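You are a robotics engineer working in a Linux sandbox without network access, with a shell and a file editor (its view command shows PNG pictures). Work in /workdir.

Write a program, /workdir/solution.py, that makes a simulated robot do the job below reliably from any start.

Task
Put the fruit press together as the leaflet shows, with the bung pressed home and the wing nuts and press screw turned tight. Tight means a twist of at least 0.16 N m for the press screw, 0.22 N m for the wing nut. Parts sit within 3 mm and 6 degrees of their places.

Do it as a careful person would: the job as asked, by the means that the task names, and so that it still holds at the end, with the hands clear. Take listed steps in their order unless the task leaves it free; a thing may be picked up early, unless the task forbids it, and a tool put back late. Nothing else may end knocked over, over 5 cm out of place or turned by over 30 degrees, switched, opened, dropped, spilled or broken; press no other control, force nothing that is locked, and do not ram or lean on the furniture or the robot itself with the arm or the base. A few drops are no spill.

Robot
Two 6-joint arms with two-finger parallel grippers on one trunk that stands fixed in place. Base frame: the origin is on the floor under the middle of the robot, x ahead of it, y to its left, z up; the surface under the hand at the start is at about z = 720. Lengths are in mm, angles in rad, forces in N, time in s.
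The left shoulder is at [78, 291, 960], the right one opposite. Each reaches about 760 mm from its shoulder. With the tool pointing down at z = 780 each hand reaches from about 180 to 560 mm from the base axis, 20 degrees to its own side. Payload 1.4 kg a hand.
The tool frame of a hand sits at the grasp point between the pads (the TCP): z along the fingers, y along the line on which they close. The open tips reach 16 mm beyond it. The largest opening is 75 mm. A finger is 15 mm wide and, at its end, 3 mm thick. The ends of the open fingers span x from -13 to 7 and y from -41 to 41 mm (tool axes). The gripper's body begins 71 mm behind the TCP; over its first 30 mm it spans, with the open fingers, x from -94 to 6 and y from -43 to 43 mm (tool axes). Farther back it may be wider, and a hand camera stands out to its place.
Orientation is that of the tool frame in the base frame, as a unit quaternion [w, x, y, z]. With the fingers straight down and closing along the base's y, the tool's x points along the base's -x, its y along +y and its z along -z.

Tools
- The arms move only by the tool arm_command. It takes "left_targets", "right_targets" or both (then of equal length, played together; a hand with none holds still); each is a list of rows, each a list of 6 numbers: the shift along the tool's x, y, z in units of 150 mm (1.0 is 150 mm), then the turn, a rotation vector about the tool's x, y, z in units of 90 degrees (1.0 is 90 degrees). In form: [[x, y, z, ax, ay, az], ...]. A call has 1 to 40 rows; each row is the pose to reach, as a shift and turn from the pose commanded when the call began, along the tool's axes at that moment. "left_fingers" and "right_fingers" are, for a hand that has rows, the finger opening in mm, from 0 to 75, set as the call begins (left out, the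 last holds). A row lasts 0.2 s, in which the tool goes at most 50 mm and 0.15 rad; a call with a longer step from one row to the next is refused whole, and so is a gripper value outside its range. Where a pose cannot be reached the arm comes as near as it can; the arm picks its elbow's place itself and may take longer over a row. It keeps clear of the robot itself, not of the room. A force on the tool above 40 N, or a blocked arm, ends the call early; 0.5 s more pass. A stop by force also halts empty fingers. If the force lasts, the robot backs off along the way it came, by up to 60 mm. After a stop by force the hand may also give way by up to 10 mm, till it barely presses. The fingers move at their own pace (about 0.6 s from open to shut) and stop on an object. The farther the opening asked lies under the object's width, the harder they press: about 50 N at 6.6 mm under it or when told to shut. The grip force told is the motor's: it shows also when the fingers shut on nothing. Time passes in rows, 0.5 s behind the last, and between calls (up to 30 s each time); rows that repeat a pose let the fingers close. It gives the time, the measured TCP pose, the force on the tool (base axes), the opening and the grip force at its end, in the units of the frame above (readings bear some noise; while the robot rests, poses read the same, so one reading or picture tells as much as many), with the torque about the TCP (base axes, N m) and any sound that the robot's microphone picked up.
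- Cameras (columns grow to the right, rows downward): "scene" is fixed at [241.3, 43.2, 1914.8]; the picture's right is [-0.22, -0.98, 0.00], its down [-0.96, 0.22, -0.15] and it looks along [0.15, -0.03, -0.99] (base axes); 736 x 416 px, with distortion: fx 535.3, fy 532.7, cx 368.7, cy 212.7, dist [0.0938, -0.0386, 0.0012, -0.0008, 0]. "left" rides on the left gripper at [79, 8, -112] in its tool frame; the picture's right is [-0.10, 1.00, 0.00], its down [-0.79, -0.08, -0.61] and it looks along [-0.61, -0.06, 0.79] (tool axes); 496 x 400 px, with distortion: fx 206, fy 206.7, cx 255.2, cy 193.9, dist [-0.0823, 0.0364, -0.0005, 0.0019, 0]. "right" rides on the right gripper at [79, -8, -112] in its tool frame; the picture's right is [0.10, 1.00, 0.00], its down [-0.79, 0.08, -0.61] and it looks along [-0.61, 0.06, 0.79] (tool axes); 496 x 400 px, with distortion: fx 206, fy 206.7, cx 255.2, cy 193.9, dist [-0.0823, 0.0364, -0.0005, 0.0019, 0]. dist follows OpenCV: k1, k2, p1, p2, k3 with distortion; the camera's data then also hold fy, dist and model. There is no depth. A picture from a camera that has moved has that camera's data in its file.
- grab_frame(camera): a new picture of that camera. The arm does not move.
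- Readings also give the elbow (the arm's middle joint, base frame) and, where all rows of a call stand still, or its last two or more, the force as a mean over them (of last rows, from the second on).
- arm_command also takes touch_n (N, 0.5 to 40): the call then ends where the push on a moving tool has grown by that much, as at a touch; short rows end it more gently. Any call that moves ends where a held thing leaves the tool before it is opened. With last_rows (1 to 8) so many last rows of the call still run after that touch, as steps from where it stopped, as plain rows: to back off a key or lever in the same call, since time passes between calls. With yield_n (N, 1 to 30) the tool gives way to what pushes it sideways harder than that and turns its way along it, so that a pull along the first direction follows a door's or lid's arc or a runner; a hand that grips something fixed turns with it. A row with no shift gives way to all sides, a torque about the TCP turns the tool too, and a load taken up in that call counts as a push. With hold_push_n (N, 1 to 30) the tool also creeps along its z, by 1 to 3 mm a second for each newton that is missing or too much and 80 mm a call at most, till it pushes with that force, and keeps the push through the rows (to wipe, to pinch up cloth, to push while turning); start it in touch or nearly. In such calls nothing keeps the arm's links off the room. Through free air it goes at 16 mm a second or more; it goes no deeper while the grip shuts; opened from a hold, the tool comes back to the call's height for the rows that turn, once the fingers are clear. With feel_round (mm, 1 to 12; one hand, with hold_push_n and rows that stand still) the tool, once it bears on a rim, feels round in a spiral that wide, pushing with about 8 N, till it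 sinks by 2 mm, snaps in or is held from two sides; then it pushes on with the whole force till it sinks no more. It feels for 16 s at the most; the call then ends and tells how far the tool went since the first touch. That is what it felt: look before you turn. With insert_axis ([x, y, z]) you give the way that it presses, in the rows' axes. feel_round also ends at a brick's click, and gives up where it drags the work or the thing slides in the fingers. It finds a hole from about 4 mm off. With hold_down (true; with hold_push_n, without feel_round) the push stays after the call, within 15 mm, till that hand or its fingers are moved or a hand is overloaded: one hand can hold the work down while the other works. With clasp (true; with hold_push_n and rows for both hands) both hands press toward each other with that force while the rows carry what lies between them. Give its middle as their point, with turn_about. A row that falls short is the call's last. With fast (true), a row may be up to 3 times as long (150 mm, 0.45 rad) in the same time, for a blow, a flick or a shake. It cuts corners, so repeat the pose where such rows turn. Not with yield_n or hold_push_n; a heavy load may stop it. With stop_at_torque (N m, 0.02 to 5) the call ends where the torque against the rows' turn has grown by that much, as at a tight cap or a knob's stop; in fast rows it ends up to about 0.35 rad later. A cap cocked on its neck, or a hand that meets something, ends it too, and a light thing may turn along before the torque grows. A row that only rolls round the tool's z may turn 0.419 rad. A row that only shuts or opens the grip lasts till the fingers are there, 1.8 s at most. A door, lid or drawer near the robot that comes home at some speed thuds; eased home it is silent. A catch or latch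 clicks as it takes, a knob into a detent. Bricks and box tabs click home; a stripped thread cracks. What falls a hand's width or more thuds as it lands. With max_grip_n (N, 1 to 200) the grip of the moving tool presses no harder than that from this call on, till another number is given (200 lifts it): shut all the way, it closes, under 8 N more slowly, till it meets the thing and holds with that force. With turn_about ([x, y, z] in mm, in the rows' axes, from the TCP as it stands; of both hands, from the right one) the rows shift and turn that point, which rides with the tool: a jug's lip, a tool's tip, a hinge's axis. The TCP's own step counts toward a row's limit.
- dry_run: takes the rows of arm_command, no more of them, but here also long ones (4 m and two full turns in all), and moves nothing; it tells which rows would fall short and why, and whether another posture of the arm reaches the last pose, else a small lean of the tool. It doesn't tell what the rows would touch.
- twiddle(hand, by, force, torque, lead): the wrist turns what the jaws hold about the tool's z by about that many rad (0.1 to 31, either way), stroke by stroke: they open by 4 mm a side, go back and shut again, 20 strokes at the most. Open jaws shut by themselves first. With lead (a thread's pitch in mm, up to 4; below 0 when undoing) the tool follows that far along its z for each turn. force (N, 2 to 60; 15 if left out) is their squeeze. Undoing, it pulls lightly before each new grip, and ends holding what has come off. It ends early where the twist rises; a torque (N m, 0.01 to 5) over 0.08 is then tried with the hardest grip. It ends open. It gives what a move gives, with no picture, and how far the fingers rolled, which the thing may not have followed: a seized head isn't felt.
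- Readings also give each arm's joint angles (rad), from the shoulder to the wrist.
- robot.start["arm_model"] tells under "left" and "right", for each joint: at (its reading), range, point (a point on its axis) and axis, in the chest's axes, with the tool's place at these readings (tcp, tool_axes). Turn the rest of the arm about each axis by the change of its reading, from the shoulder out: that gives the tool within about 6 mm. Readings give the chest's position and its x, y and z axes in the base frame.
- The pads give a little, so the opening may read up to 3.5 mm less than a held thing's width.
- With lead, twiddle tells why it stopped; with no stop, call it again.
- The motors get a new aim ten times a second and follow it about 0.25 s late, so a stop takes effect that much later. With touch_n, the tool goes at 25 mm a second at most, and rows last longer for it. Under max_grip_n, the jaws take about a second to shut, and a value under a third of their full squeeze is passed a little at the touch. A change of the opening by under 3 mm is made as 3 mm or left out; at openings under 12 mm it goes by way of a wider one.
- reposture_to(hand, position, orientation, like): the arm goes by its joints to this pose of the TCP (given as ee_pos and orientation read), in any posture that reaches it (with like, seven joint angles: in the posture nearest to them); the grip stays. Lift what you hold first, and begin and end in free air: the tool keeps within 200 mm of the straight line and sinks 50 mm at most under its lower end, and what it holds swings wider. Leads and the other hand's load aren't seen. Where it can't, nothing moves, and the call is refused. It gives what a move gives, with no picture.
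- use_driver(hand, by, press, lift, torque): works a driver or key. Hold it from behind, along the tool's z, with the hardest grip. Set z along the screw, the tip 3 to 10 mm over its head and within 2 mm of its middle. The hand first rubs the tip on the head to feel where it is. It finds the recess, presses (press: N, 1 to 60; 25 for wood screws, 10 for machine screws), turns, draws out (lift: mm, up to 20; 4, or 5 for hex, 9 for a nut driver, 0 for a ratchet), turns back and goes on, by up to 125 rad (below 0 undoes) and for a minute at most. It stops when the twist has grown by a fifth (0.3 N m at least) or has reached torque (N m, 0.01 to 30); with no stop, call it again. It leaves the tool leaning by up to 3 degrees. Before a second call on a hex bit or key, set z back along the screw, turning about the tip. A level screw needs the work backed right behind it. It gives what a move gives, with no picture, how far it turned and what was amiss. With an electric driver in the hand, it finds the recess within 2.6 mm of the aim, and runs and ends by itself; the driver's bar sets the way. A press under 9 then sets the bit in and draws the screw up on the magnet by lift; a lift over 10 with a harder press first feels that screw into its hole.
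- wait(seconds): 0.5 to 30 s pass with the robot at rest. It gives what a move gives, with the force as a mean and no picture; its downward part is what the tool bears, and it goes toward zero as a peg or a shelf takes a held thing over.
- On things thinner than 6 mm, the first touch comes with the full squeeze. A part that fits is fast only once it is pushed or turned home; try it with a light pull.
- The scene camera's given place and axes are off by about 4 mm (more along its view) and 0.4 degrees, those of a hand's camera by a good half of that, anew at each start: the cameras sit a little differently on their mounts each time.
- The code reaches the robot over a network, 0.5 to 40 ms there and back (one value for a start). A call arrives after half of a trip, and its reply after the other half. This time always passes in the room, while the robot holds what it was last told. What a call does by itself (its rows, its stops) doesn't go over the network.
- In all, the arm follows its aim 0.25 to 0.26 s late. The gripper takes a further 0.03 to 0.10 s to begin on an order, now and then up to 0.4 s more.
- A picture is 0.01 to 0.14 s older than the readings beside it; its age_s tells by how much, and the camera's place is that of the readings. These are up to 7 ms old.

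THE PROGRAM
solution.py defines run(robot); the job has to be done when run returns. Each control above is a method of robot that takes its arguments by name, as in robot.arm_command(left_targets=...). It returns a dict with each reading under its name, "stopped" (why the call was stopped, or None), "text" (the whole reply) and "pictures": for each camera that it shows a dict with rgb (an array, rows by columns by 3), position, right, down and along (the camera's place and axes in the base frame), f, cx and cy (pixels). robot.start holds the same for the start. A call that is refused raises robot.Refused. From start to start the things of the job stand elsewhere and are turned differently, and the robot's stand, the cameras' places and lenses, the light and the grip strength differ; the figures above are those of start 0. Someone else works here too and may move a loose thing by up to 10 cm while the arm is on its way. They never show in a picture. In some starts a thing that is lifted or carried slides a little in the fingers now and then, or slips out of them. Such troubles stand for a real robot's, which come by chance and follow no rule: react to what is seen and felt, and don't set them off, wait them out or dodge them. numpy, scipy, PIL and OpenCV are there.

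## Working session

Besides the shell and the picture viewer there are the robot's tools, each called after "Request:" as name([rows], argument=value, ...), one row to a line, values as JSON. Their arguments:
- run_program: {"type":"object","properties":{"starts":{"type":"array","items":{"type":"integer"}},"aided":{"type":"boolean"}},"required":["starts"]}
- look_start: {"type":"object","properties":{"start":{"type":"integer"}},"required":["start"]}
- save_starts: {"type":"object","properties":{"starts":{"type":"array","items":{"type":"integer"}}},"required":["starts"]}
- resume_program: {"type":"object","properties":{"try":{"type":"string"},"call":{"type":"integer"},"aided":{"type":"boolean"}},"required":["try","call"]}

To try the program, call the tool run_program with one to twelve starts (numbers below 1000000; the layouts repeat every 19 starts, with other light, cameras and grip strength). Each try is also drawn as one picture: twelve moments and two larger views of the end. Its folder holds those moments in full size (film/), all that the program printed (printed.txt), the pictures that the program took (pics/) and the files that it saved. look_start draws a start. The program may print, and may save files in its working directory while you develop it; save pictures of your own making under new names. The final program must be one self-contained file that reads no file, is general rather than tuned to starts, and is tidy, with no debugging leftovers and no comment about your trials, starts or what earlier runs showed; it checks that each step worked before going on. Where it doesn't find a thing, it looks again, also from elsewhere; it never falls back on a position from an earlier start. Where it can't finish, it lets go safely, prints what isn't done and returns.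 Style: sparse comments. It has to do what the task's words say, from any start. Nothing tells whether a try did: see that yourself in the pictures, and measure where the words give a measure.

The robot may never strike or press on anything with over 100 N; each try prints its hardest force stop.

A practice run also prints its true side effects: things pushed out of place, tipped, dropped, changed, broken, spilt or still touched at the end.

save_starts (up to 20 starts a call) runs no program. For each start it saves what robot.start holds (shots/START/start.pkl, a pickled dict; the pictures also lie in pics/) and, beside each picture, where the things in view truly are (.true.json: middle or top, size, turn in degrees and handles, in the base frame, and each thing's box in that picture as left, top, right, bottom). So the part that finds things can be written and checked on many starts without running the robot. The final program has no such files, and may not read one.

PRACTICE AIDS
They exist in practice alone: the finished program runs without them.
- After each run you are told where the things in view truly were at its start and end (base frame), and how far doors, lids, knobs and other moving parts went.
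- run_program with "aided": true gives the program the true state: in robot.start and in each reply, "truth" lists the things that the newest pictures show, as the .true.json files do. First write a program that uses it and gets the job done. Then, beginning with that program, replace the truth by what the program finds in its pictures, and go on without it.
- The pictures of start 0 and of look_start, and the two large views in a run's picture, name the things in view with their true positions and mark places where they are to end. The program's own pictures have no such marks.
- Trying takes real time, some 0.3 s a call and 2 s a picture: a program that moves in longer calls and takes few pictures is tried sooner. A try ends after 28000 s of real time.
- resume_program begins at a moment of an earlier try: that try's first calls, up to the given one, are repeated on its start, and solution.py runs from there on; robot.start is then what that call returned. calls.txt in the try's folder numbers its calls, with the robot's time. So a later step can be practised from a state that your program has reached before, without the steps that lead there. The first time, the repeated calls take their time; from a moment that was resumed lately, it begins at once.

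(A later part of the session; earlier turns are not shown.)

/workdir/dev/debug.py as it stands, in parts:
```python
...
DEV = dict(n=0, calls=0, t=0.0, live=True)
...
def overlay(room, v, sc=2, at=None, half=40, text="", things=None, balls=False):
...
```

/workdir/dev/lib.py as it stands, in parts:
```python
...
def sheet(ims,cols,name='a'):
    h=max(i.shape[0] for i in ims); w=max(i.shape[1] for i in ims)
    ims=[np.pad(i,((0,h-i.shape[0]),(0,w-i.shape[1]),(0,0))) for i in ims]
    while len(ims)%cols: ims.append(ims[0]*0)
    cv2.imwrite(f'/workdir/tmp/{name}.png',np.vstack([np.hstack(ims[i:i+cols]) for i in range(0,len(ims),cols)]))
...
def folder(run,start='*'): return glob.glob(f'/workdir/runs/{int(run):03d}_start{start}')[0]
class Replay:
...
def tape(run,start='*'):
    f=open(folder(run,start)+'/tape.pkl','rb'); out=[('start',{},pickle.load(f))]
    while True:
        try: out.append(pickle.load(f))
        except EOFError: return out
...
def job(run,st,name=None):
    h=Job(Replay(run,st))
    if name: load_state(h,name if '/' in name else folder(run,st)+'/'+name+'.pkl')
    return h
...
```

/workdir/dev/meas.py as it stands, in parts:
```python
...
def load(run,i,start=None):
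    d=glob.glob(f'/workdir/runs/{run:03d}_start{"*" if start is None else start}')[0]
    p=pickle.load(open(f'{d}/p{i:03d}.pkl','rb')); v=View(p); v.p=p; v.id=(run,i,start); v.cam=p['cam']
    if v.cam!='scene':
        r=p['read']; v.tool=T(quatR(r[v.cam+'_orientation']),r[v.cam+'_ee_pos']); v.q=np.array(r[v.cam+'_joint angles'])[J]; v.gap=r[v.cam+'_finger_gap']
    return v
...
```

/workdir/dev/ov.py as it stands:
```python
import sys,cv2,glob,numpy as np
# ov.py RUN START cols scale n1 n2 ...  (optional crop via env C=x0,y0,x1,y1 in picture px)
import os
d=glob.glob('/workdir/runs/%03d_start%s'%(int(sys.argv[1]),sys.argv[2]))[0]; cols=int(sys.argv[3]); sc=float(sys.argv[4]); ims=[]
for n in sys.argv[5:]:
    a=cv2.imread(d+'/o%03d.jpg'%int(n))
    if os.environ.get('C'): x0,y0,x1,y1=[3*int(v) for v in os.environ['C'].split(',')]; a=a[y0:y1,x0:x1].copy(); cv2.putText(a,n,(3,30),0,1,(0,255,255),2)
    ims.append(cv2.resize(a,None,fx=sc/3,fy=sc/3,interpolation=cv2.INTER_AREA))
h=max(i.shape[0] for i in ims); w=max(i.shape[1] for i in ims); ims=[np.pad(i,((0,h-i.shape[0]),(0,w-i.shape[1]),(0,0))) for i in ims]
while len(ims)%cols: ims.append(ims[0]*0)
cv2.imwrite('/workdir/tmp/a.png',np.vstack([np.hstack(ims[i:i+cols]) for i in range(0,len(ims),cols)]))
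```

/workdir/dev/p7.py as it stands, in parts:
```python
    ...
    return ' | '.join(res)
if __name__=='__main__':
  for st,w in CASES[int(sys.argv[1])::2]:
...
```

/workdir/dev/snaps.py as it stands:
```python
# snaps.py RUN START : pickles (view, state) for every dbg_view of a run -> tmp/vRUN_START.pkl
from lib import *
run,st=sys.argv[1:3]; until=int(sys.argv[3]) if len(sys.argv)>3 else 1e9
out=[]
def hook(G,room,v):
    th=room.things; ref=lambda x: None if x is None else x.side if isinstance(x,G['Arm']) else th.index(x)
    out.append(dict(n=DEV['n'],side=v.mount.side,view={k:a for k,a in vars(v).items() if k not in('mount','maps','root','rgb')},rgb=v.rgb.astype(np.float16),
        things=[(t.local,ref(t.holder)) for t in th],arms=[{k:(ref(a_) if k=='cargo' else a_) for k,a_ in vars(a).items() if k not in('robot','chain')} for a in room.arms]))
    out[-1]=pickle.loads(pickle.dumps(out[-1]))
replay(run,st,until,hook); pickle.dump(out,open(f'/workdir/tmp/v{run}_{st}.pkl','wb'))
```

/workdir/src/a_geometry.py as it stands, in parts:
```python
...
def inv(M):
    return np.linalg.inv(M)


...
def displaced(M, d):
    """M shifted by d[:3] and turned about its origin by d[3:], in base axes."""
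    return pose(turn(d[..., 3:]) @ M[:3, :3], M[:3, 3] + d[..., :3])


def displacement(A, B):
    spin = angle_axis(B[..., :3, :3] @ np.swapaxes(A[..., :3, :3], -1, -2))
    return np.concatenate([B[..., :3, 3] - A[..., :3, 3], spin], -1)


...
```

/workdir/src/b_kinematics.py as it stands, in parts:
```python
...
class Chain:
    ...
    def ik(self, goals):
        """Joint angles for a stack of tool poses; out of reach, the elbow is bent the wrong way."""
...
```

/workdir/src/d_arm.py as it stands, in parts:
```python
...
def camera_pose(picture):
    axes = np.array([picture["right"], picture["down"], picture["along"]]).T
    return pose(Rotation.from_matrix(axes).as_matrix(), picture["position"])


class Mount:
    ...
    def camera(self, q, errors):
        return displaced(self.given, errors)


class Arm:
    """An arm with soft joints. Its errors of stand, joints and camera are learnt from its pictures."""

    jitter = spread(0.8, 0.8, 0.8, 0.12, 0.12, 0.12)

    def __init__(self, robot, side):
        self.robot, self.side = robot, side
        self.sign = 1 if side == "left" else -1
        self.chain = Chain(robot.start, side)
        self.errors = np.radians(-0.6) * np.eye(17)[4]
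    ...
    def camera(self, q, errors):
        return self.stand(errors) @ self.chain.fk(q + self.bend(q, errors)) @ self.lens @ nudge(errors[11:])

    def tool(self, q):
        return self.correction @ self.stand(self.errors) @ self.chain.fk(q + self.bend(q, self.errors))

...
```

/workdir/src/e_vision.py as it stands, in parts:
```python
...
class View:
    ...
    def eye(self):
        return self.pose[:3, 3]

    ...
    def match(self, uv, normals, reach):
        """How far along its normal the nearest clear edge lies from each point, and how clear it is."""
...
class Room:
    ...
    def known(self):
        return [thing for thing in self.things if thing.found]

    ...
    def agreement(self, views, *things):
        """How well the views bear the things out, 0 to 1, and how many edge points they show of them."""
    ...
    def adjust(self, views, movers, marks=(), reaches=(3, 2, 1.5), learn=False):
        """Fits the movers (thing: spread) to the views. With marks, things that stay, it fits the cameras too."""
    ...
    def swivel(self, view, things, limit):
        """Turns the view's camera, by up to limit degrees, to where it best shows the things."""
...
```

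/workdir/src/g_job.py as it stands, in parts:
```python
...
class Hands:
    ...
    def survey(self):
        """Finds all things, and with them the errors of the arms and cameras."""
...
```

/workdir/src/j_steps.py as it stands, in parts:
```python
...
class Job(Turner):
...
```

View /workdir/tmp/a.png

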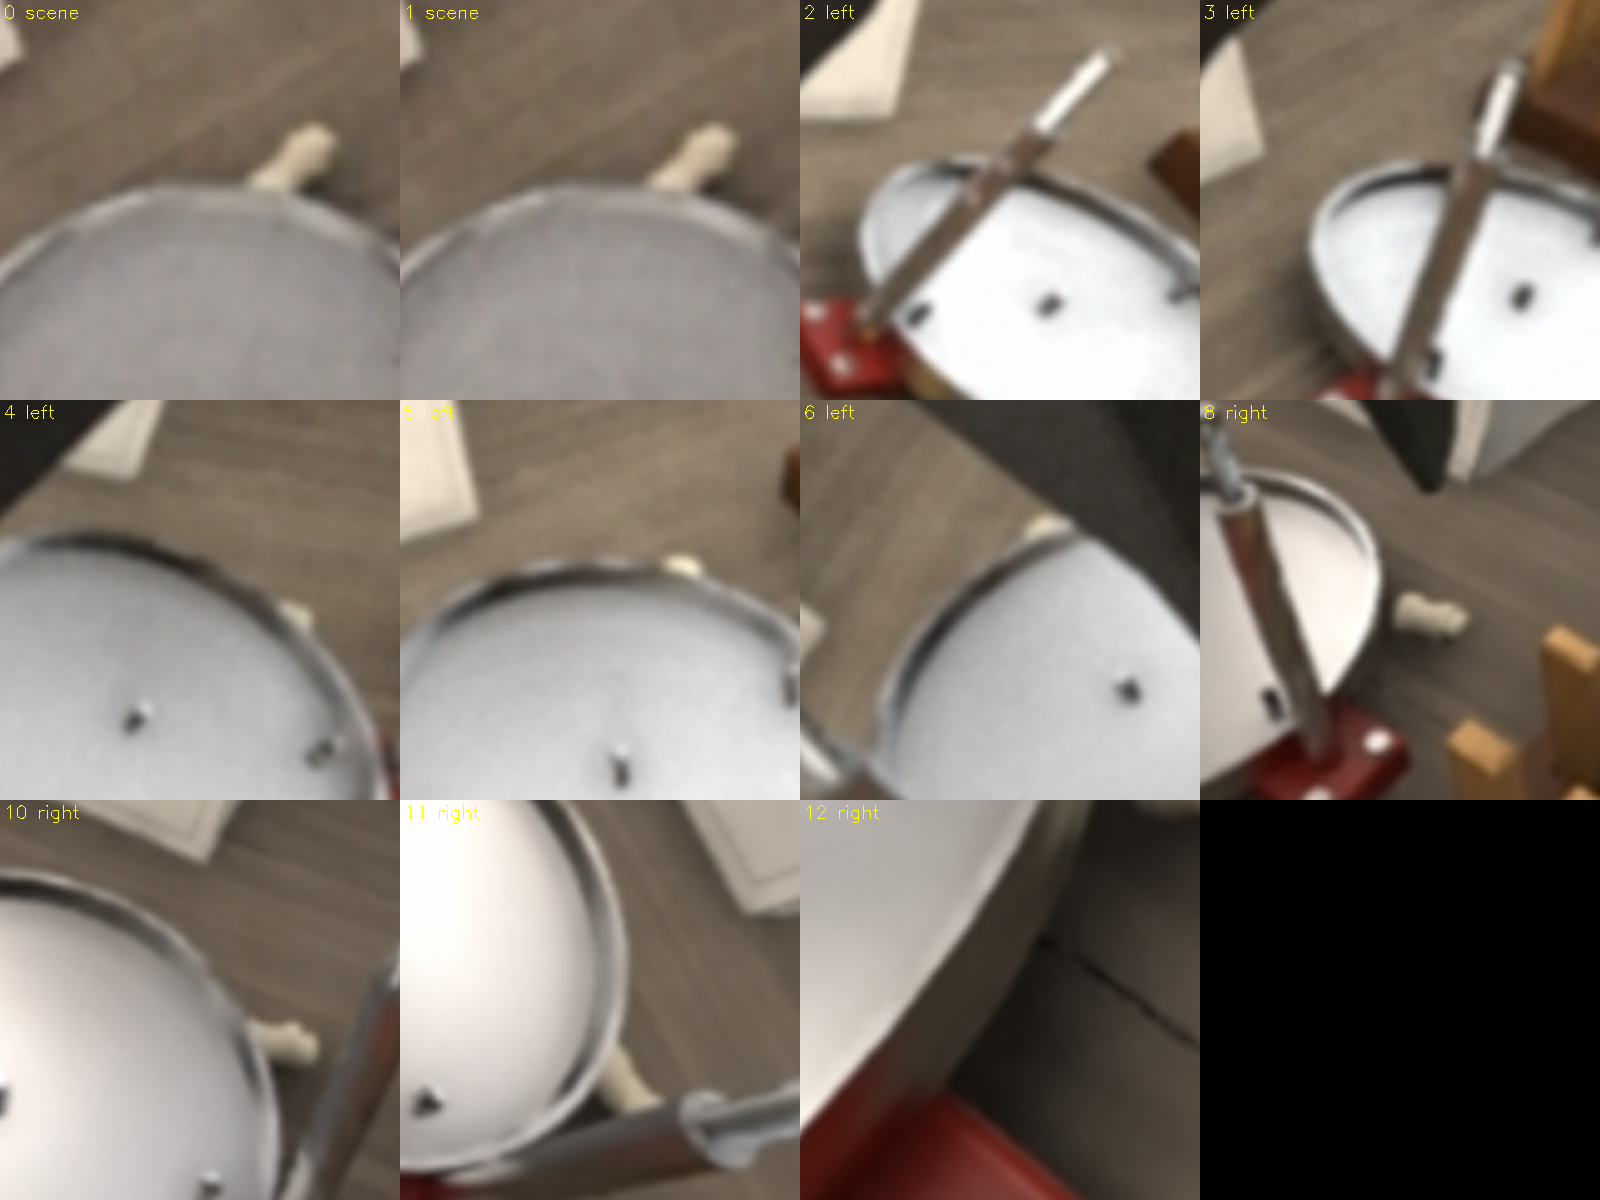

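```bash
cd /workdir; python3 dev/ov.py 46 18 3 1.0 12 13 14; cat src/c_shape.py
```

```text
# ---------------------------------------------------------------- the parts

class Part:
    """A part's edges for the cameras, its solids that hide things, its bulk and its holds."""

    def __init__(self, name, colour, period, face, weight=0.0):
        self.name, self.colour, self.period, self.weight = name, colour, period, weight
        self.points, self.tangents, self.cones, self.solids = [], [], [], []
        self.bulk, self.holds, self.pinches, self.twists, self.pitch = [], [], [], [], 0.0
        self.alike, self.telltale = [], np.zeros((0, 3))
        self.rests = [(np.eye(4), period, face)]
        self.frame = np.eye(4)

    def line(self, a, b, n):
        a, b = carry(self.frame, [a, b])
        self.points.append(a + np.outer(spaced(n), b - a))
        self.tangents.append(np.tile(unit(b - a), (n, 1)))

    def loop(self, corners, n):
        for a, b, k in zip(corners, np.roll(corners, -1, 0), np.resize(n, len(corners))):
            self.line(a, b, k)

    def circle(self, z, r, n, x=0.0, y=0.0):
        ring = ngon(1, n, 0.1)
        self.points.append(carry(self.frame, at_height(ring * r + [x, y], z)))
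        self.tangents.append(at_height(ring[:, ::-1] * [-1, 1], 0) @ self.frame[:3, :3].T)

    def solid(self, outline, z0, z1, top=None):
        top = outline if top is None else top
        self.solids.append(carry(self.frame, np.r_[at_height(outline, z0), at_height(top, z1)]))

    def prism(self, outline, z0, z1, around, upright):
        self.solid(outline, z0, z1)
        self.loop(at_height(outline, z0), around)
        self.loop(at_height(outline, z1), around)
        for corner in outline:
            self.line([*corner, z0], [*corner, z1], upright)

    def cone(self, z0, z1, r0, r1, n, x=0.0, y=0.0):
        self.solid(ngon(r0, 16) + [x, y], z0, z1, ngon(r1, 16) + [x, y])
        if n:
            self.cones.append((*carry(self.frame, [[x, y, z0], [x, y, z1]]), r0, r1, n))

    def box(self, w, h, z0, z1, x=0.0, y=0.0, corner=0.0, wall=1e3):
        centre = self.frame @ shift(x, y, (z0 + z1) / 2)
        self.bulk.append((centre, (w / 2, h / 2, (z1 - z0) / 2, corner, wall)))

    def drum(self, r, z0, z1, x=0.0, y=0.0, wall=1e3):
        self.box(2 * r, 2 * r, z0, z1, x, y, r, wall)

    def rod(self, r, z0, z1, n, ends, x=0.0, y=0.0):
        self.cone(z0, z1, r, r, n, x, y)
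        self.drum(r, z0, z1, x, y)
        for z, k in zip((z0, z1), ends):
            if k:
                self.circle(z, r, k, x, y)

    def slab(self, w, h, z0, z1, around, upright, x=0.0, y=0.0):
        self.prism(rect(w, h, x, y), z0, z1, around, upright)
        self.box(w, h, z0, z1, x, y)

    def hold(self, centre, yaws, width, cost=0.0):
        """The pads may close on centre, along each of these headings."""
        self.holds += [(self.frame @ pose(rz(yaw - 90), centre), width, cost) for yaw in yaws]

    def rest(self, R, period, face):
        """A way to lie on the table; face is the height at which it shows most."""
        corners = np.vstack(self.solids) @ R.T
        low, high = corners.min(0), corners.max(0)
        self.rests.append((pose(R, -np.r_[(low + high)[:2] / 2, low[2]]), period, face))

    def finish(self):
        self.points, self.tangents = np.vstack(self.points), np.vstack(self.tangents)
        self.planes = [np.unique(ConvexHull(v).equations.round(4), axis=0) for v in self.solids]
        self.centres = np.array([(v.min(0) + v.max(0)) / 2 for v in self.solids])
        self.radii = np.array([np.linalg.norm(v - c, axis=1).max() for v, c in zip(self.solids, self.centres)])
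        corners = np.vstack(self.solids)
        self.corners = corners[ConvexHull(corners).vertices]
        self.middle, self.halves = (corners.min(0) + corners.max(0)) / 2, np.ptp(corners, axis=0) / 2
        self.size = np.linalg.norm(corners - self.middle, axis=1).max()
        self.small, self.slim = bool(self.size < 30), np.sort(self.halves)[1] < 12
        rng, areas = np.random.default_rng(0), np.array([ConvexHull(v).area for v in self.solids])
        picks = rng.choice(len(areas), 60, p=areas / areas.sum())
        self.spots = np.array([rng.dirichlet(np.full(len(self.solids[k]), 0.15)) @ self.solids[k] for k in picks])
        return self

    def edges(self, eye):
        """Edge points and directions, with the outlines of round parts as seen from eye."""
        points, tangents = [self.points], [self.tangents]
        for a, b, r0, r1, n in self.cones:
            z = unit(b - a)
            height = (eye - a) @ z
            out = eye - a - height * z
            c = np.clip((r0 + (r1 - r0) * height / np.linalg.norm(b - a)) / np.linalg.norm(out), -1, 1)
            for side in (-1, 1):
                radial = c * unit(out) + side * np.sqrt(1 - c * c) * np.cross(z, unit(out))
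                p, q = a + r0 * radial, b + r1 * radial
                points.append(p + np.outer(spaced(n), q - p))
                tangents.append(np.tile(unit(q - p), (n, 1)))
        return np.vstack(points), np.vstack(tangents)

    def hides(self, eye, points):
        sight = points - eye
        near = pierced(sight, self.centres - eye, self.radii)
        hidden = np.zeros(len(points), bool)
        for k in np.flatnonzero(near.any(0)):
            rays, planes = np.flatnonzero(near[:, k] & ~hidden), self.planes[k]
            rate = sight[rays] @ planes[:, :3].T
            t = -(planes[:, :3] @ eye + planes[:, 3] + 0.3) / np.where(np.abs(rate) < 1e-9, 1e-9, rate)
            enter = np.where(rate <= -1e-9, t, 0).max(1, initial=0)
            hidden[rays] = enter < np.where(rate > -1e-9, t, 1).min(1, initial=1)
        return hidden


def pierced(sight, centres, radii):
    """Which lines of sight from the origin pass through which balls."""
    along = np.clip(unit(sight) @ centres.T, 0, np.linalg.norm(sight, axis=1)[:, None])
    return (centres ** 2).sum(1) + along * (along - 2 * unit(sight) @ centres.T) < radii ** 2


FLOOR, SHOULDER, BEAM_TOP, STUD_TOP = 26.0, 154.0, 169.5, 184.0
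POST, PIN, DRAIN = 100.0, 73.0, -76.4
SLOTS = [pose(rz(15 + 30 * k)) @ shift(56) for k in range(12)]
POCKETS = [shift(44 * i, 42 * j, 4) for i in (-1, 0, 1) for j in (1.5, 0.5, -0.5, -1.5)]
AROUND = np.arange(0, 180, 15)


def make_base():
    base = Part("base", "steel", 360, 30)
    base.rod(92.4, 19, FLOOR, 0, (48, 0))
    base.circle(37.5, 92.4, 48)
    base.circle(37.5, 88.7, 48)
    base.drum(92.4, 18, 37.5, wall=4)
    outer, inner = ngon(92.4, 24), ngon(88.7, 24)
    for k in range(24):
        base.solid(np.array([outer[k], outer[k - 1], inner[k], inner[k - 1]]), FLOOR, 37.5)
    base.circle(FLOOR, 6.5, 16, x=DRAIN)
    for y in (-PIN, 0, PIN):
        base.rod(3.1, FLOOR, FLOOR + 17, 3, (0, 0), y=y)
    for side in (-1, 1):
        base.rod(7, 16.5, SHOULDER, 16, (0, 8), y=side * POST)
        base.rod(4, SHOULDER, STUD_TOP, 5, (0, 6), y=side * POST)
        base.slab(46, 49.5, 0, 16.5, 6, 2, y=side * 94.75)
    base.slab(176, 41, 0, 15.5, [0, 6], 2)
    return base.finish()


def make_leaflet():
    leaflet = Part("leaflet", "cream", 360, 0)
    leaflet.frame = pose(ry(30))
    leaflet.loop(np.array([[0, -210, 0], [0, 210, 0], [0, 210, 297], [0, -210, 297.0]]), [24, 16])
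    for y, z in grid(np.arange(-175, 176, 70), [0, 100, 200]):
        leaflet.solid(rect(2, 76, 1, y), z - 4, z + 100)
    leaflet.box(60, 426, 0, 300, 28)
    return leaflet.finish()


def make_rack():
    rack = Part("rack", "brown", 180, 29)
    rack.slab(131.6, 175.7, 0, 29, 16, 3)
    return rack.finish()


def make_block():
    block = Part("block", "brown", 90, 45)
    block.slab(51.6, 51.6, 0, 50, 6, 5)
    block.circle(50, 7.3, 8)
    return block.finish()


def make_stave():
    stave = Part("stave", "wood", 180, 50)
    stave.slab(10, 20, 2, 96, [0, 2], 8)
    for z0, z1 in ((96, 98), (2, 0)):
        stave.solid(rect(10, 20), z0, z1, rect(7, 17))
        stave.loop(at_height(rect(7, 17), z1), [2, 5])
    stave.box(7, 17, 0, 98)
    stave.hold((0, 0, 88), [90], 20)
    stave.hold((0, 0, 88), [0], 10)
    for x in (-2.5, 2.5):
        stave.hold((x, 0, 86), [90], 20, 0.5)
    stave.rests = []
    stave.rest(ry(90), 180, 9)
    stave.rest(rx(90), 180, 15)
    return stave.finish()


def make_beam():
    beam = Part("cross beam", "red", 180, 14, 2.6)
    beam.slab(232, 32, 0, 15.5, [24, 4], 2)
    beam.rod(14.1, 15.5, 26, 1, (0, 20))
    beam.circle(26, 7.2, 12)
    for x in (-POST, POST):
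        beam.circle(15.5, 4.6, 12, x=x)
    beam.hold((0, 0, 10), [90], 32)
    beam.pinches = [(shift(x, 0, 10), 32, abs(x) / 50) for x in (-85, -65, -45, -25, 25, 45, 65, 85)]
    return beam.finish()


def make_cage():
    cage = Part("basket cage", "red", 180, 45, 2.6)
    slope = np.tan(np.radians(15))
    rib = np.array([[50.5, 10.7], [61.4, 10.7]])
    rib = np.r_[rib, (rib[::-1] * [1, -1]) @ rz(30)[:2, :2].T]
    for k in range(12):
        cage.frame = pose(rz(15 + 30 * k))
        for z0, z1 in ((0, 13), (59.7, 72)):
            cage.solid(rib, z0, z1)
            for a, b in ((47, 50.5), (61.4, 65.1)):
                cage.solid(np.array([[a, -a * slope], [a, a * slope], [b, b * slope], [b, -b * slope]]), z0, z1)
            for r, z in itertools.product((47, 65.1), (z0, z1)):
                cage.line([r, -r * slope, z], [r, r * slope, z], 2)
            cage.loop(at_height(rect(10.9, 21.4, 55.95), z1 - 0.5), [1, 2])
        if k % 3 == 2:
            cage.prism(rib, 13, 59.7, 0, 4)
        cage.hold((56, 0, 66), [0], 18.1)
    cage.frame, cage.alike = np.eye(4), list(pose(rz([30, 60, 90, 120, 150])))
    cage.drum(66.5, 0, 72, wall=19.5)
    for x in (-PIN, PIN):
        cage.rod(9, 0, 6, 0, (12, 12), x=x)
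        cage.circle(6, 4.5, 12, x=x)
    lug = at_height(ngon(6.8, 12)[[-3, -2, -1, 0, 1, 2, 3]] + [PIN, 0], 6.5)
    cage.telltale = np.r_[lug, lug * [-1, -1, 1]]
    return cage.finish()


def make_strainer():
    strainer = Part("strainer disc", "steel", 0, 4, 0.8)
    strainer.rod(45.3, 0, 3.4, 0, (0, 48))
    strainer.rod(17, 3.4, 20, 3, (20, 20))
    strainer.circle(20, 3.8, 10)
    strainer.hold((0, 0, 14), AROUND, 34)
    return strainer.finish()


def make_ram():
    ram = Part("press ram", "wood", 0, 15, 1.0)
    ram.rod(45.4, 0, 15.6, 2, (40, 40))
    ram.rod(14.8, 15.6, 88, 10, (0, 20))
    ram.hold((0, 0, 76), AROUND, 29.6)
    return ram.finish()


def make_bung():
    bung = Part("bung", "cream", 0, 12)
    profile = ((0, 4.8), (1.5, 6.1), (7.2, 6.1), (7.3, 9), (11, 9), (14.7, 7.2), (21.6, 7.2), (25.4, 9), (31.6, 9))
    for ((z0, r0), (z1, r1)), n in zip(zip(profile, profile[1:]), (0, 3, 0, 2, 2, 3, 2, 3)):
        bung.cone(z0, z1, r0, r1, n)
    for z, r, n in ((0, 4.8, 10), (7.2, 9, 14), (31.6, 8.6, 14)):
        bung.circle(z, r, n)
    bung.drum(6.1, 0, 7.2)
    bung.drum(9, 7.2, 31.6)
    bung.hold((0, 0, 27.5), AROUND, 18)
    bung.rests, bung.alike = [], [pose(rx(180), z * UP) for z in (31.6, 38.8)]
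    bung.rest(ry(90), 360, 11)
    return bung.finish()


def make_nut():
    nut = Part("wing nut", "brass", 180, 12)
    nut.rod(8.4, 0, 11, 3, (14, 14))
    nut.circle(0, 4.5, 8)
    nut.circle(11, 4.5, 8)
    wing = np.array([[9, 0.5], [20, 11], [20, 18], [17, 21], [12, 19.3], [7, 10.5]])
    for yaw in (0, 180):
        nut.frame = pose(rz(yaw) @ rx(90))
        nut.prism(wing, -1.8, 1.8, [5, 3, 2, 3, 4, 0], 0)
        nut.box(11, 16, -1.8, 1.8, 14.5, 13)
    nut.frame = np.eye(4)
    nut.hold((0, 0, 14.5), [0], 40)
    nut.hold((0, 0, 14.5), [-15, 15], 39.6, 0.6)
    nut.alike = list(pose(rz([-30, -15, 15, 30])))
    nut.twists, nut.pitch = [(pose(rz(90), 15 * UP), 40), (shift(z=9), 16.8)], 1.25
    nut.rest(rx(90), 360, 10)
    return nut.finish()


def make_screw():
    screw = Part("press screw", "black", 180, 96, 1.0)
    screw.rod(4.7, 0, 24, 8, (8, 0))
    screw.rod(6, 24, 80, 6, (0, 0))
    screw.rod(10.8, 80, 102, 4, (16, 16))
    screw.hold((0, 0, 92), [90], 21.6)
    screw.twists, screw.pitch = [(shift(z=92), 21.6)], 3.0
    for yaw in (0, 180):
        screw.frame = pose(rz(yaw) @ ry(90), (0, 0, 92.4))
        screw.rod(6.4, 10, 42, 8, (0, 10))
    screw.frame = np.eye(4)
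    return screw.finish()


class Thing:
    """A part in the room. It may ride on another thing or in a hand."""

    def __init__(self, part, local=None, holder=None):
        self.part, self.local, self.holder = part, local, holder
        self.last_seen = self.last_place = self.taken_from = None
        self.sought = False

    @property
    def found(self):
        return self.local is not None and (not isinstance(self.holder, Thing) or self.holder.found)

    @property
    def pose(self):
        return self.local if self.holder is None else self.holder.pose @ self.local

    @property
    def resting(self):
        """Its pose, or the one from which it was taken."""
        return self.taken_from.where if isinstance(self.holder, Arm) else self.pose

    @property
    def middle(self):
        return carry(self.pose, self.part.middle)

    @property
    def corners(self):
        return carry(self.pose, self.part.corners)

    def put(self, where, holder=None):
        self.holder = holder
        self.local = where if holder is None else inv(holder.pose) @ where

    def lose(self):
        self.last_seen, self.last_place = self.middle, (self.local, self.holder)
        self.local, self.holder, self.sought = None, None, False

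    def rides(self, other):
        return self is other or isinstance(self.holder, Thing) and self.holder.rides(other)
```

View /workdir/tmp/a.png

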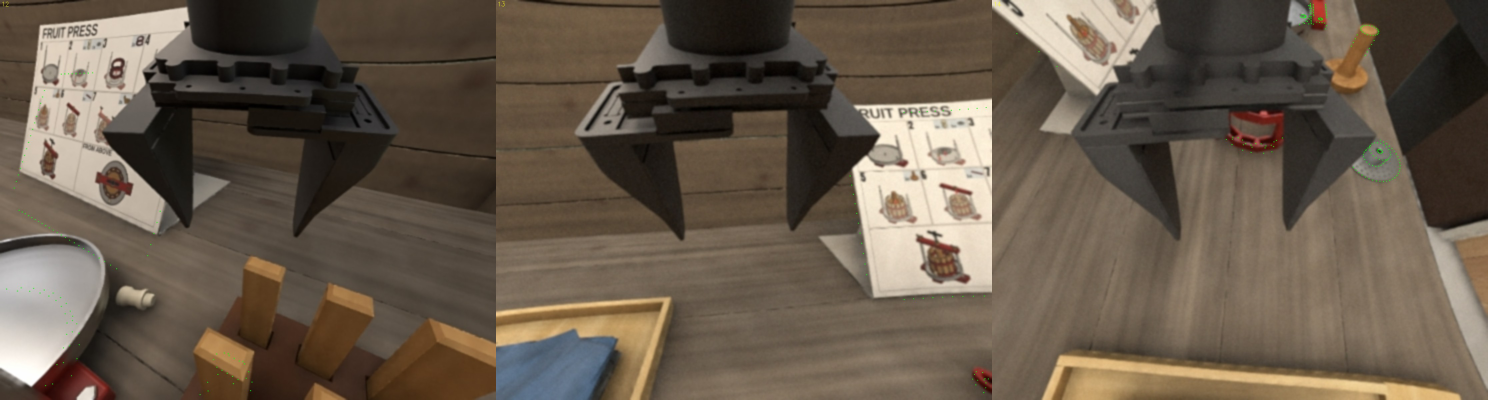

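```bash
cd /workdir; grep -h -A2 SURVEY runs/024_start18/log.txt | tail -2; grep align runs/046_start18/log.txt | cut -c1-200; echo; for d in runs/04[456]_start*; do echo $d; grep -h -A2 SURVEY $d/log.txt | tail -2 | sed 's/  */ /g'; done
```

```text
  left [ 1.64  5.82 -0.85  0.11 -0.83 -0.01  0.16  0.07  1.16 -1.24 -1.86  1.3   1.98  1.83 -0.04 -0.02 -0.03]
  right [19.2   5.13 -7.87 -0.43 -1.23  0.2   0.22  0.24  6.41  0.95 -2.37  0.37  0.81 -1.05 -0.15  0.   -0.02]
25/11 38   align left 0.59 [[  0.56   0.66   0.57   0.73   0.     0.39] [ 80.   311.   144.    59.     0.    33.  ]]
25/11 38   align left 0.66 [[  0.75   0.6    0.84   0.     0.     0.66] [ 79.   157.   118.     0.     0.    35.  ]]
25/11 38   align left 0.65 [[  0.72   0.58   0.81   0.65   0.82   0.  ] [ 57.   249.   124.    96.    95.     0.  ]]
25/11 38   align left 0.64 [[  0.74   0.55   0.87   0.74   0.8    0.  ] [ 52.   241.    58.    99.    94.     0.  ]]
25/11 38   align left 0.68 [[  0.78   0.     0.74   0.82   0.     0.64] [ 48.     0.   148.    48.     0.    54.  ]]
25/11 38   align right 0.46 [[  0.83   0.31   0.71   0.38   0.09   0.  ] [ 85.   258.   120.    53.     8.     0.  ]]
25/11 38   align right 0.65 [[  0.9    0.18   0.92   0.35   0.     0.82] [ 62.    45.   140.    67.     0.    49.  ]]
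25/11 38   align right 0.39 [[  0.88   0.36   0.25   0.34   0.     0.  ] [ 45.   307.     1.    70.     0.     0.  ]]
25/11 38   align right 0.53 [[  0.82   0.38   0.58   0.24   0.     0.83] [ 63.    87.   148.    34.     0.    43.  ]]
25/11 38   align right 0.75 [[  0.88   0.61   0.86   0.87   0.87   0.  ] [ 38.   113.   107.   100.    82.     0.  ]]
25/11 38   align right 0.37 [[  0.89   0.34   0.23   0.29   0.     0.  ] [ 45.   308.     1.    70.     0.     0.  ]]
25/11 38   align right 0.56 [[  0.64   0.92   0.52   0.25   0.42   0.     0.  ] [299.    46.   307.     1.    70.     0.     0.  ]]

runs/044_start10
 left [-11.12 -2.96 0.25 0.09 -0.9 0.17 0.06 -0.02 -2.96 -1.01 -3.63 0.04 0.65 2.66 -0.03 -0.08 -0.05]
 right [ 3.02 -4.61 -2.06 -0.03 -0.71 0.05 0.09 0.05 -0.02 -0.62 2.14 -2.34 -0.06 1.73 0.02 -0.04 0.01]
runs/044_start11
 left [ 0.98 -2.28 -1.47 0.08 -0.98 0.03 0.12 0.04 -1.43 -0.63 0.51 1.9 0.01 3.36 -0.14 -0.03 -0.06]
 right [-2.83 -3.14 -0.35 -0.17 -0.76 -0.4 0.1 0. -1.67 -1.08 0.15 1.01 -1.56 -2.02 -0.02 -0.03 -0.03]
runs/044_start15
 left [-0.81 -4.97 -1.1 0.19 -0.84 0.4 0.07 0.02 -0.67 -2.74 -2.7 1.74 -0.57 0.21 -0.1 0.03 0. ]
 right [-3.06 -4.62 -0.68 -0.14 -0.68 -0.52 0.06 0.02 -0.3 -0.33 -2.1 -0.82 -0.27 -0.93 -0.13 -0.05 -0.04]
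runs/044_start3
 left [ 1.51 0.2 -0.96 0.16 -0.81 -0.36 0.05 0.04 0.28 1.57 -1.14 -0.41 0.03 2.81 0.03 0.01 0.02]
 right [ 7.99 1.04 -1.45 0.22 -0.71 0.4 0.08 0.05 1.71 0.88 1.11 0.83 0.93 -1.33 -0.02 0.01 0. ]
runs/045_start0
 left [ 5.12 -9.22 -3.18 0.08 -0.81 -0.19 0.01 0.05 2.18 1.36 -3.15 0.51 0.02 0.08 -0.1 -0.03 -0.02]
 right [-5.89 -1.94 -3.74 -0.04 -0.94 -0.04 0.12 0.08 -0.88 -0.08 -4.21 0.22 1.68 6.01 -0.18 0.1 0.05]
runs/045_start12
 left [ 2.19 8.56 3.44 0.18 -0.45 0.33 0.14 0.02 0.38 -2.01 2.08 1.37 -0.23 -3.03 -0.04 0.02 -0.02]
 right [-5.43 4.13 0.37 -0.04 -0.73 0.22 0.12 0.02 -0.79 1.11 1.38 -0.41 -0.69 -2.59 -0.15 -0.09 -0.06]
runs/045_start4
 left [ 8.65 -0.55 0.29 0.12 -0.8 -0.33 0.17 0.06 1.65 2.16 0.67 1.44 2.51 0.69 -0.03 -0.11 -0.11]
 right [-5.67 2.91 -1.25 0.21 -0.41 0.16 -0.04 -0.02 -2.28 0.31 2.22 0.04 -1.69 1.74 -0.08 0.08 0.07]
runs/045_start5
 left [-7.35 -7.11 1.31 -0.07 -0.78 -0.09 0.07 -0.01 -1.16 1.72 -3.78 0.92 1.18 1.39 -0.09 0.04 0.03]
 right [ 8.1 -5.85 -2.77 -0.04 -0.83 -0.09 0.18 0.11 2.22 -1.29 4.6 0.63 1.52 0.68 0.02 0.09 0.08]
runs/045_start8
 left [-3.38 3.51 -0.35 0.06 -0.84 0.23 0.17 0.07 0.59 -1.02 3.11 2.13 -0.12 0.51 -0.01 -0.02 -0.06]
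 right [-17.46 1.3 -1.49 -0.09 -1.1 0.23 0.17 0.03 -2.45 0.41 -2.21 0.1 -0.82 0.47 0.11 -0.01 -0.02]
runs/045_start9
 left [ 4.44 2.07 -1.41 0.13 -0.61 -0.11 0.07 0.07 1.5 1.35 0.58 1.69 1.19 3.66 0.04 0.05 0.02]
 right [ 6.02 -1.78 -3.77 0.03 -1.36 -0.12 0.21 0.1 1.39 -1.67 2.53 -3.14 1.17 -0.33 -0.04 0.04 0.09]
runs/046_start12
 left [ 2.03 8.49 3.12 0.17 -0.47 0.35 0.12 0.01 0.38 -2. 2.07 1.19 -0.07 -3.06 -0.03 0.02 -0.02]
 right [-5.28 4.03 0.59 -0.04 -0.72 0.21 0.11 0.01 -0.78 1.11 1.38 -0.21 -0.82 -2.4 -0.13 -0.1 -0.07]
runs/046_start13
 left [ 6.01 -2.18 0.63 0.05 -0.76 -0.43 0.05 0.01 -0.45 0.71 -2.2 0.27 0.82 1.03 -0.14 -0. 0. ]
 right [19.89 0.56 -4.17 -0.16 -0.74 -0.27 0.17 0.13 4.06 -0.45 -3.07 1.75 0.78 0.64 -0.08 0.11 0.04]
runs/046_start14
 left [-12.66 -2.12 2.37 0.03 -0.99 -0.22 0.19 0.01 -1.58 2.03 -1.02 1.6 -1.24 -3.19 0.01 -0.08 -0.08]
 right [-15.04 2.93 -0.55 -0.1 -0.59 -0.03 -0.02 -0.04 -2.96 -0.91 -2.09 0.66 -1.16 1.49 -0.11 -0.07 -0.08]
runs/046_start18
 left [-0.38 2.9 -1.3 0.08 -0.91 0.07 0.16 0.08 1.2 -1.24 -1.8 1.75 1.59 1.69 -0.07 -0.02 -0.03]
 right [17.68 3.66 -6.49 -0.28 -1.61 -0.27 0.5 0.29 6.37 0.42 -2.9 -0.24 1.17 -0.6 0.05 0.04 0.02]
runs/046_start5
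 left [-7.26 -7.61 0.01 -0.05 -0.86 -0.11 0.05 -0.01 -1.14 1.73 -3.75 1.33 1.22 0.93 -0.09 0.02 0.01]
 right [ 8.45 -5.79 -3.33 -0.03 -0.84 -0.07 0.17 0.1 2.25 -1.27 4.63 0.55 1.72 0.59 0.02 0.1 0.09]
runs/046_start8
 left [-3.21 3.49 -0.09 0.07 -0.86 0.22 0.19 0.07 0.58 -1.04 3.15 2.08 -0.33 0.48 -0.01 -0.02 -0.06]
 right [-17.61 1.1 -1.46 -0.11 -1.11 0.22 0.17 0.03 -2.45 0.37 -2.24 0.12 -0.72 0.64 0.11 -0.01 -0.02]
```

```bash
cd /workdir/dev; cat > t41.py <<'E'
from lib import *
run,st=int(sys.argv[1]),int(sys.argv[2])
import io
views=[]
orig=Hands.view
def keep(self,p,arm=None):
    v=orig(self,p,arm); views.append(v); return v
Hands.view=keep
Hands.find=lambda *a:None
h=Job(Replay(run,st)); DEV['log']=io.StringIO()
try: h.survey()
except (End,Exception) as e: print('end',repr(e))
ims=[]
for k,v in enumerate(views):
    if v.mount.side==sys.argv[3]:
        print(k,h.room.agreement([v],*h.room.known()), displacement(v.camera(v.mount.errors),v.pose)*np.repeat([1,57.3],3))
        ims.append(cv2.resize(overlay(h.room,v,3,None,0,'%d %s'%(k,v.mount.side)),None,fx=.37,fy=.37,interpolation=cv2.INTER_AREA))
sheet(ims,3)
E
python3 t41.py 46 18 right
```

```text
7 (np.float64(0.49700148091806107), 1239) [-0.17 -1.54  0.19  0.01  0.07 -0.08]
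8 (np.float64(0.3837741817122567), 1348) [-0.26 -1.11  1.14  0.35  0.   -0.17]
9 (np.float64(0.5838183784456021), 1262) [ 0.82 -0.28  1.15  0.06 -0.04  0.1 ]
10 (np.float64(0.6978157335075295), 1218) [-0.53  2.68 -2.   -0.18  0.   -0.06]
11 (np.float64(0.7606005988606396), 755) [ 0.45  0.31 -0.6  -0.11 -0.1   0.23]
```

View /workdir/tmp/a.png

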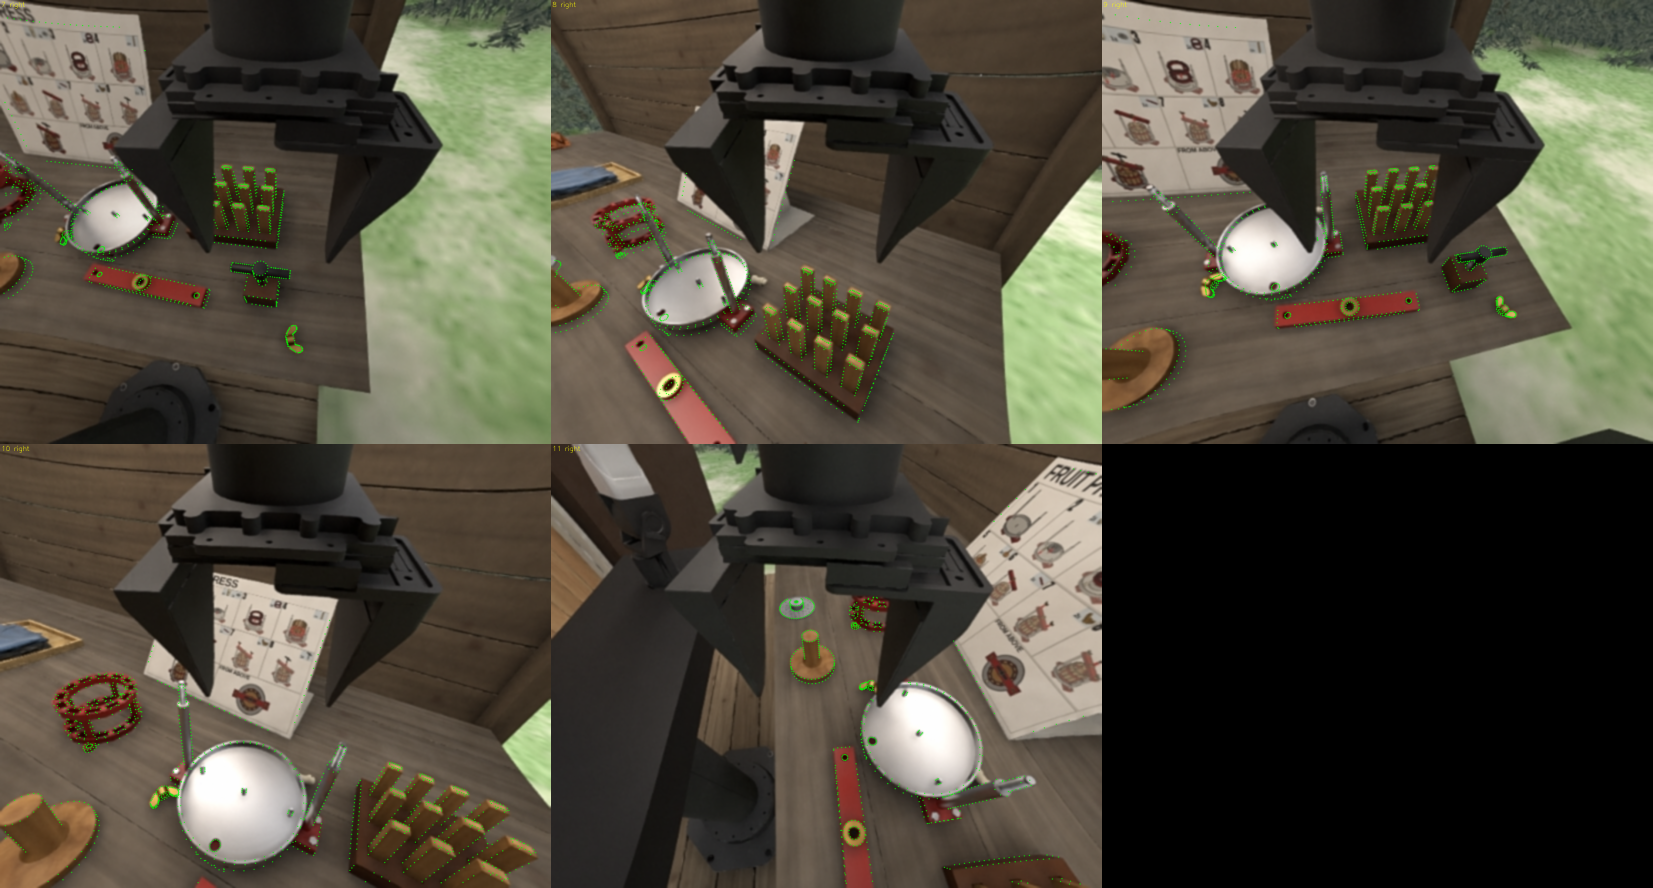

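```bash
cd /workdir/dev; cat > t42.py <<'E'
from lib import *
run,st=int(sys.argv[1]),int(sys.argv[2])
import io
views=[]
orig=Hands.view
def keep(self,p,arm=None):
    v=orig(self,p,arm); views.append(v); return v
Hands.view=keep
h=Job(Replay(run,st)); DEV['log']=io.StringIO()
try: h.survey()
except (End,Exception) as e: print('end',repr(e))
T=tape(run,st)
v=views[12]; print(v.q, T[26][2]['right_joint angles'], T[27][2]['pictures']['right'].get('age_s'))
ims=[overlay(h.room,v,2)]
g=v.pose
h.room.swivel(v,h.room.known(),12); h.room.adjust([v],{},h.room.known(),reaches=(5,4,3,2,1.5))
print(h.room.agreement([v],*h.room.known()), displacement(g,v.pose)*np.repeat([1,57.3],3))
ims.append(overlay(h.room,v,2))
sheet([cv2.resize(i,None,fx=.8,fy=.8) for i in ims],2)
print(h.right.chain.crook,h.right.chain.links,h.right.chain.limits)
E
python3 t42.py 46 18
```

```text
end Failed('the arm was stopped')
[ 0.15  1.12  0.6   0.87  1.47 -0.13] [0.159, 1.112, 0.0, 0.607, 0.862, 1.468, -0.126] 0.035
(np.float64(0.12731369010058874), 229) [-28.69   4.18 -23.19  -1.31   1.24  -0.26]
-0.2404215191377111 [264.01 252.21] [[-2.58  1.22]
 [-1.54  2.06]
 [ 0.03  3.05]
 [-1.54  1.54]
 [ 0.03  3.11]
 [-2.06  2.06]]
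```

View /workdir/tmp/a.png

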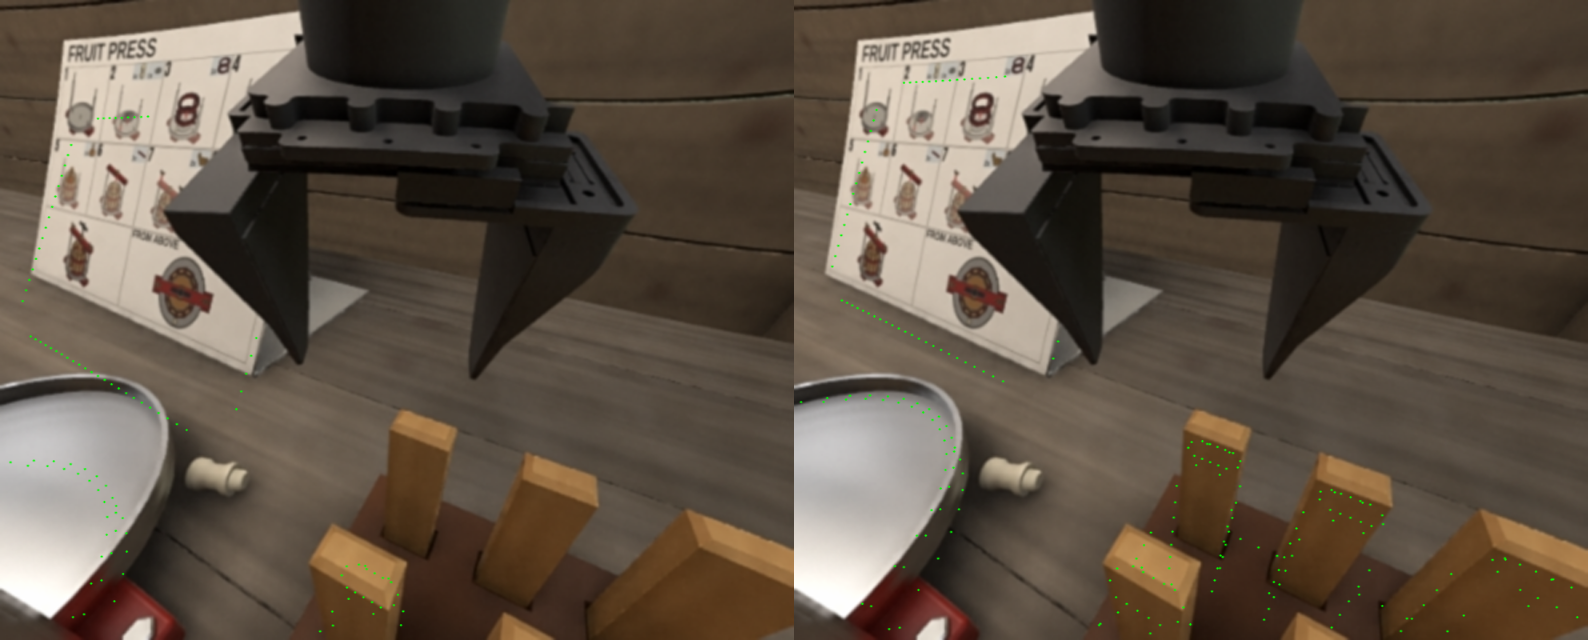

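```bash
cd /workdir/dev; grep camera ../runs/046_start8/log.txt | sed -n '1,3p;40,44p' | cut -c1-200; cat > cams.py <<'E'
from lib import *
import re
def cams(run,st):
    """(side, q, measured tool pose, what was looked at, fit, cargo?)"""
    f=f'/workdir/tmp/cams{run}_{st}.pkl'
    h=job(run,st,'survey')
    if os.path.exists(f): return h,pickle.load(open(f,'rb'))
    T=tape(run,st); out=[]; last=None
    for l in open(folder(run,st)+'/log.txt'):
        m=re.match(r'(\d+)/\d+ \d+\s+camera \[(.*?)\] \[(.*?)\] (\S+) (\S+) (.*)',l)
        if not m: continue
        i=int(m[1]); n,k,r=T[i]; side=k['camera']; arm=getattr(h,side); pic=r['pictures'][side]
        q=arm.chain.ik(camera_pose(pic)@inv(arm.lens)); arm.correction=np.eye(4); M=arm.tool(q)
        d=np.r_[np.array(m[2].split(),float),np.radians(np.array(m[3].split(),float))]
        out.append((side,q,displaced(M,d),m[6].split('[')[0].strip(),max(float(m[4]),float(m[5])),i))
    pickle.dump(out,open(f,'wb')); return h,out
if __name__=='__main__':
  for run,st in ((46,8),(46,14),(46,12),(46,5),(46,13),(44,10),(44,15)):
    h,D=cams(run,st)
    for side in('left','right'):
        arm=getattr(h,side); arm.correction=np.eye(4)
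        E=[(q,displacement(arm.tool(q),M)*np.repeat([1,57.3],3)) for s,q,M,w,f,i in D if s==side and f>100]
        if not E: continue
        Q=np.array([e[0] for e in E]); R=np.array([e[1] for e in E])
        print(run,st,side,len(E),'x %.1f J4 %.1f'%(arm.errors[0],arm.errors[8]*57.3),'rms',np.sqrt((R**2).mean(0)).round(1),'max',np.abs(R).max(0).round(1),'J2',Q[:,1].min().round(2),Q[:,1].max().round(2))
E
python3 cams.py
```

```text
27/12 70   camera [-0.45  0.39 -0.62] [ 0.03  0.16 -0.12] 123.29 122.75 bung[401.8 50.8 729.0 yaw -152.7 slant 90.0]
29/13 72   camera [-0.97 -0.26 -0.78] [-0.05  0.26  0.06] 87.53 87.37 bung[402.2 50.4 729.0 yaw -149.0 slant 90.0]
47/16 117   camera [-1.34  0.03 -1.13] [-0.21 -0.11  0.  ] 165.50 190.02 bung[385.8 -81.8 729.0 yaw 27.3 slant 90.0]
236/53 460   camera [ 0.95 -0.56  0.07] [-0.03 -0.03 -0.42] 87.08 87.42 basket cage[487.9 109.5 746.4 yaw 90.1 slant 0.0]
238/54 462   camera [ 0.1  -0.83 -0.2 ] [-0.06 -0.11 -0.26] 122.42 116.45 basket cage[487.9 109.5 746.4 yaw 90.1 slant 0.0]
251/55 483   camera [ 0.51  0.59 -0.16] [-0.09 -0.15  0.49] 116.11 156.38 basket cage[487.9 109.5 746.4 yaw 90.1 slant 0.0]
255/56 495   camera [-0.45 -1.65 -1.04] [-0.25 -0.05 -0.02] 329.12 396.00 rack[532.5 -145.8 720.7 yaw 0.3 slant 0.0]
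257/57 497   camera [-1.2  -1.56 -1.62] [-0.21 -0.11 -0.15] 367.80 370.39 rack[532.1 -146.7 720.7 yaw -0.2 slant 0.0]
46 8 left 96 x -3.2 J4 0.6 rms [1.  0.9 1.6 0.1 0.1 0.2] max [1.9 3.6 4.1 0.3 0.4 0.5] J2 0.0 1.13
46 8 right 68 x -17.6 J4 -2.4 rms [1.  1.1 1.8 0.2 0.1 0.1] max [3.1 2.9 4.  0.3 0.2 0.5] J2 -0.08 1.08
46 14 left 49 x -12.7 J4 -1.6 rms [1.7 1.1 2.1 0.1 0.3 0.1] max [2.4 3.4 3.6 0.4 0.5 0.2] J2 -0.01 1.02
46 14 right 121 x -15.0 J4 -3.0 rms [1.  1.2 1.1 0.1 0.2 0.2] max [2.7 2.8 3.1 0.2 0.5 0.8] J2 -0.12 0.96
46 12 left 47 x 2.0 J4 0.4 rms [0.6 0.8 1.6 0.2 0.1 0.1] max [1.3 2.6 3.5 0.4 0.3 0.2] J2 0.02 0.98
46 12 right 133 x -5.3 J4 -0.8 rms [0.9 0.8 1.3 0.1 0.1 0.3] max [2.9 2.2 2.9 0.4 0.2 1. ] J2 -0.0 0.95
46 5 left 14 x -7.3 J4 -1.1 rms [1.3 1.1 2.1 0.2 0.1 0.1] max [2.9 2.8 3.2 0.5 0.1 0.3] J2 0.01 0.98
46 5 right 73 x 8.4 J4 2.2 rms [0.7 0.9 1.6 0.1 0.1 0.2] max [2.1 2.2 3.7 0.4 0.3 0.6] J2 0.36 0.93
44 10 right 5 x 3.0 J4 -0.0 rms [2.8 1.  0.9 0.2 0.1 0.4] max [3.5 1.3 1.  0.3 0.2 0.7] J2 0.57 0.79
44 15 left 46 x -0.8 J4 -0.7 rms [1.1 1.1 1.9 0.1 0.2 0.3] max [2.6 3.1 4.2 0.3 0.4 0.8] J2 0.04 1.17
44 15 right 105 x -3.1 J4 -0.3 rms [1.1 0.9 1.6 0.2 0.1 0.2] max [2.8 2.6 4.  0.6 0.3 0.7] J2 -0.21 0.99
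```

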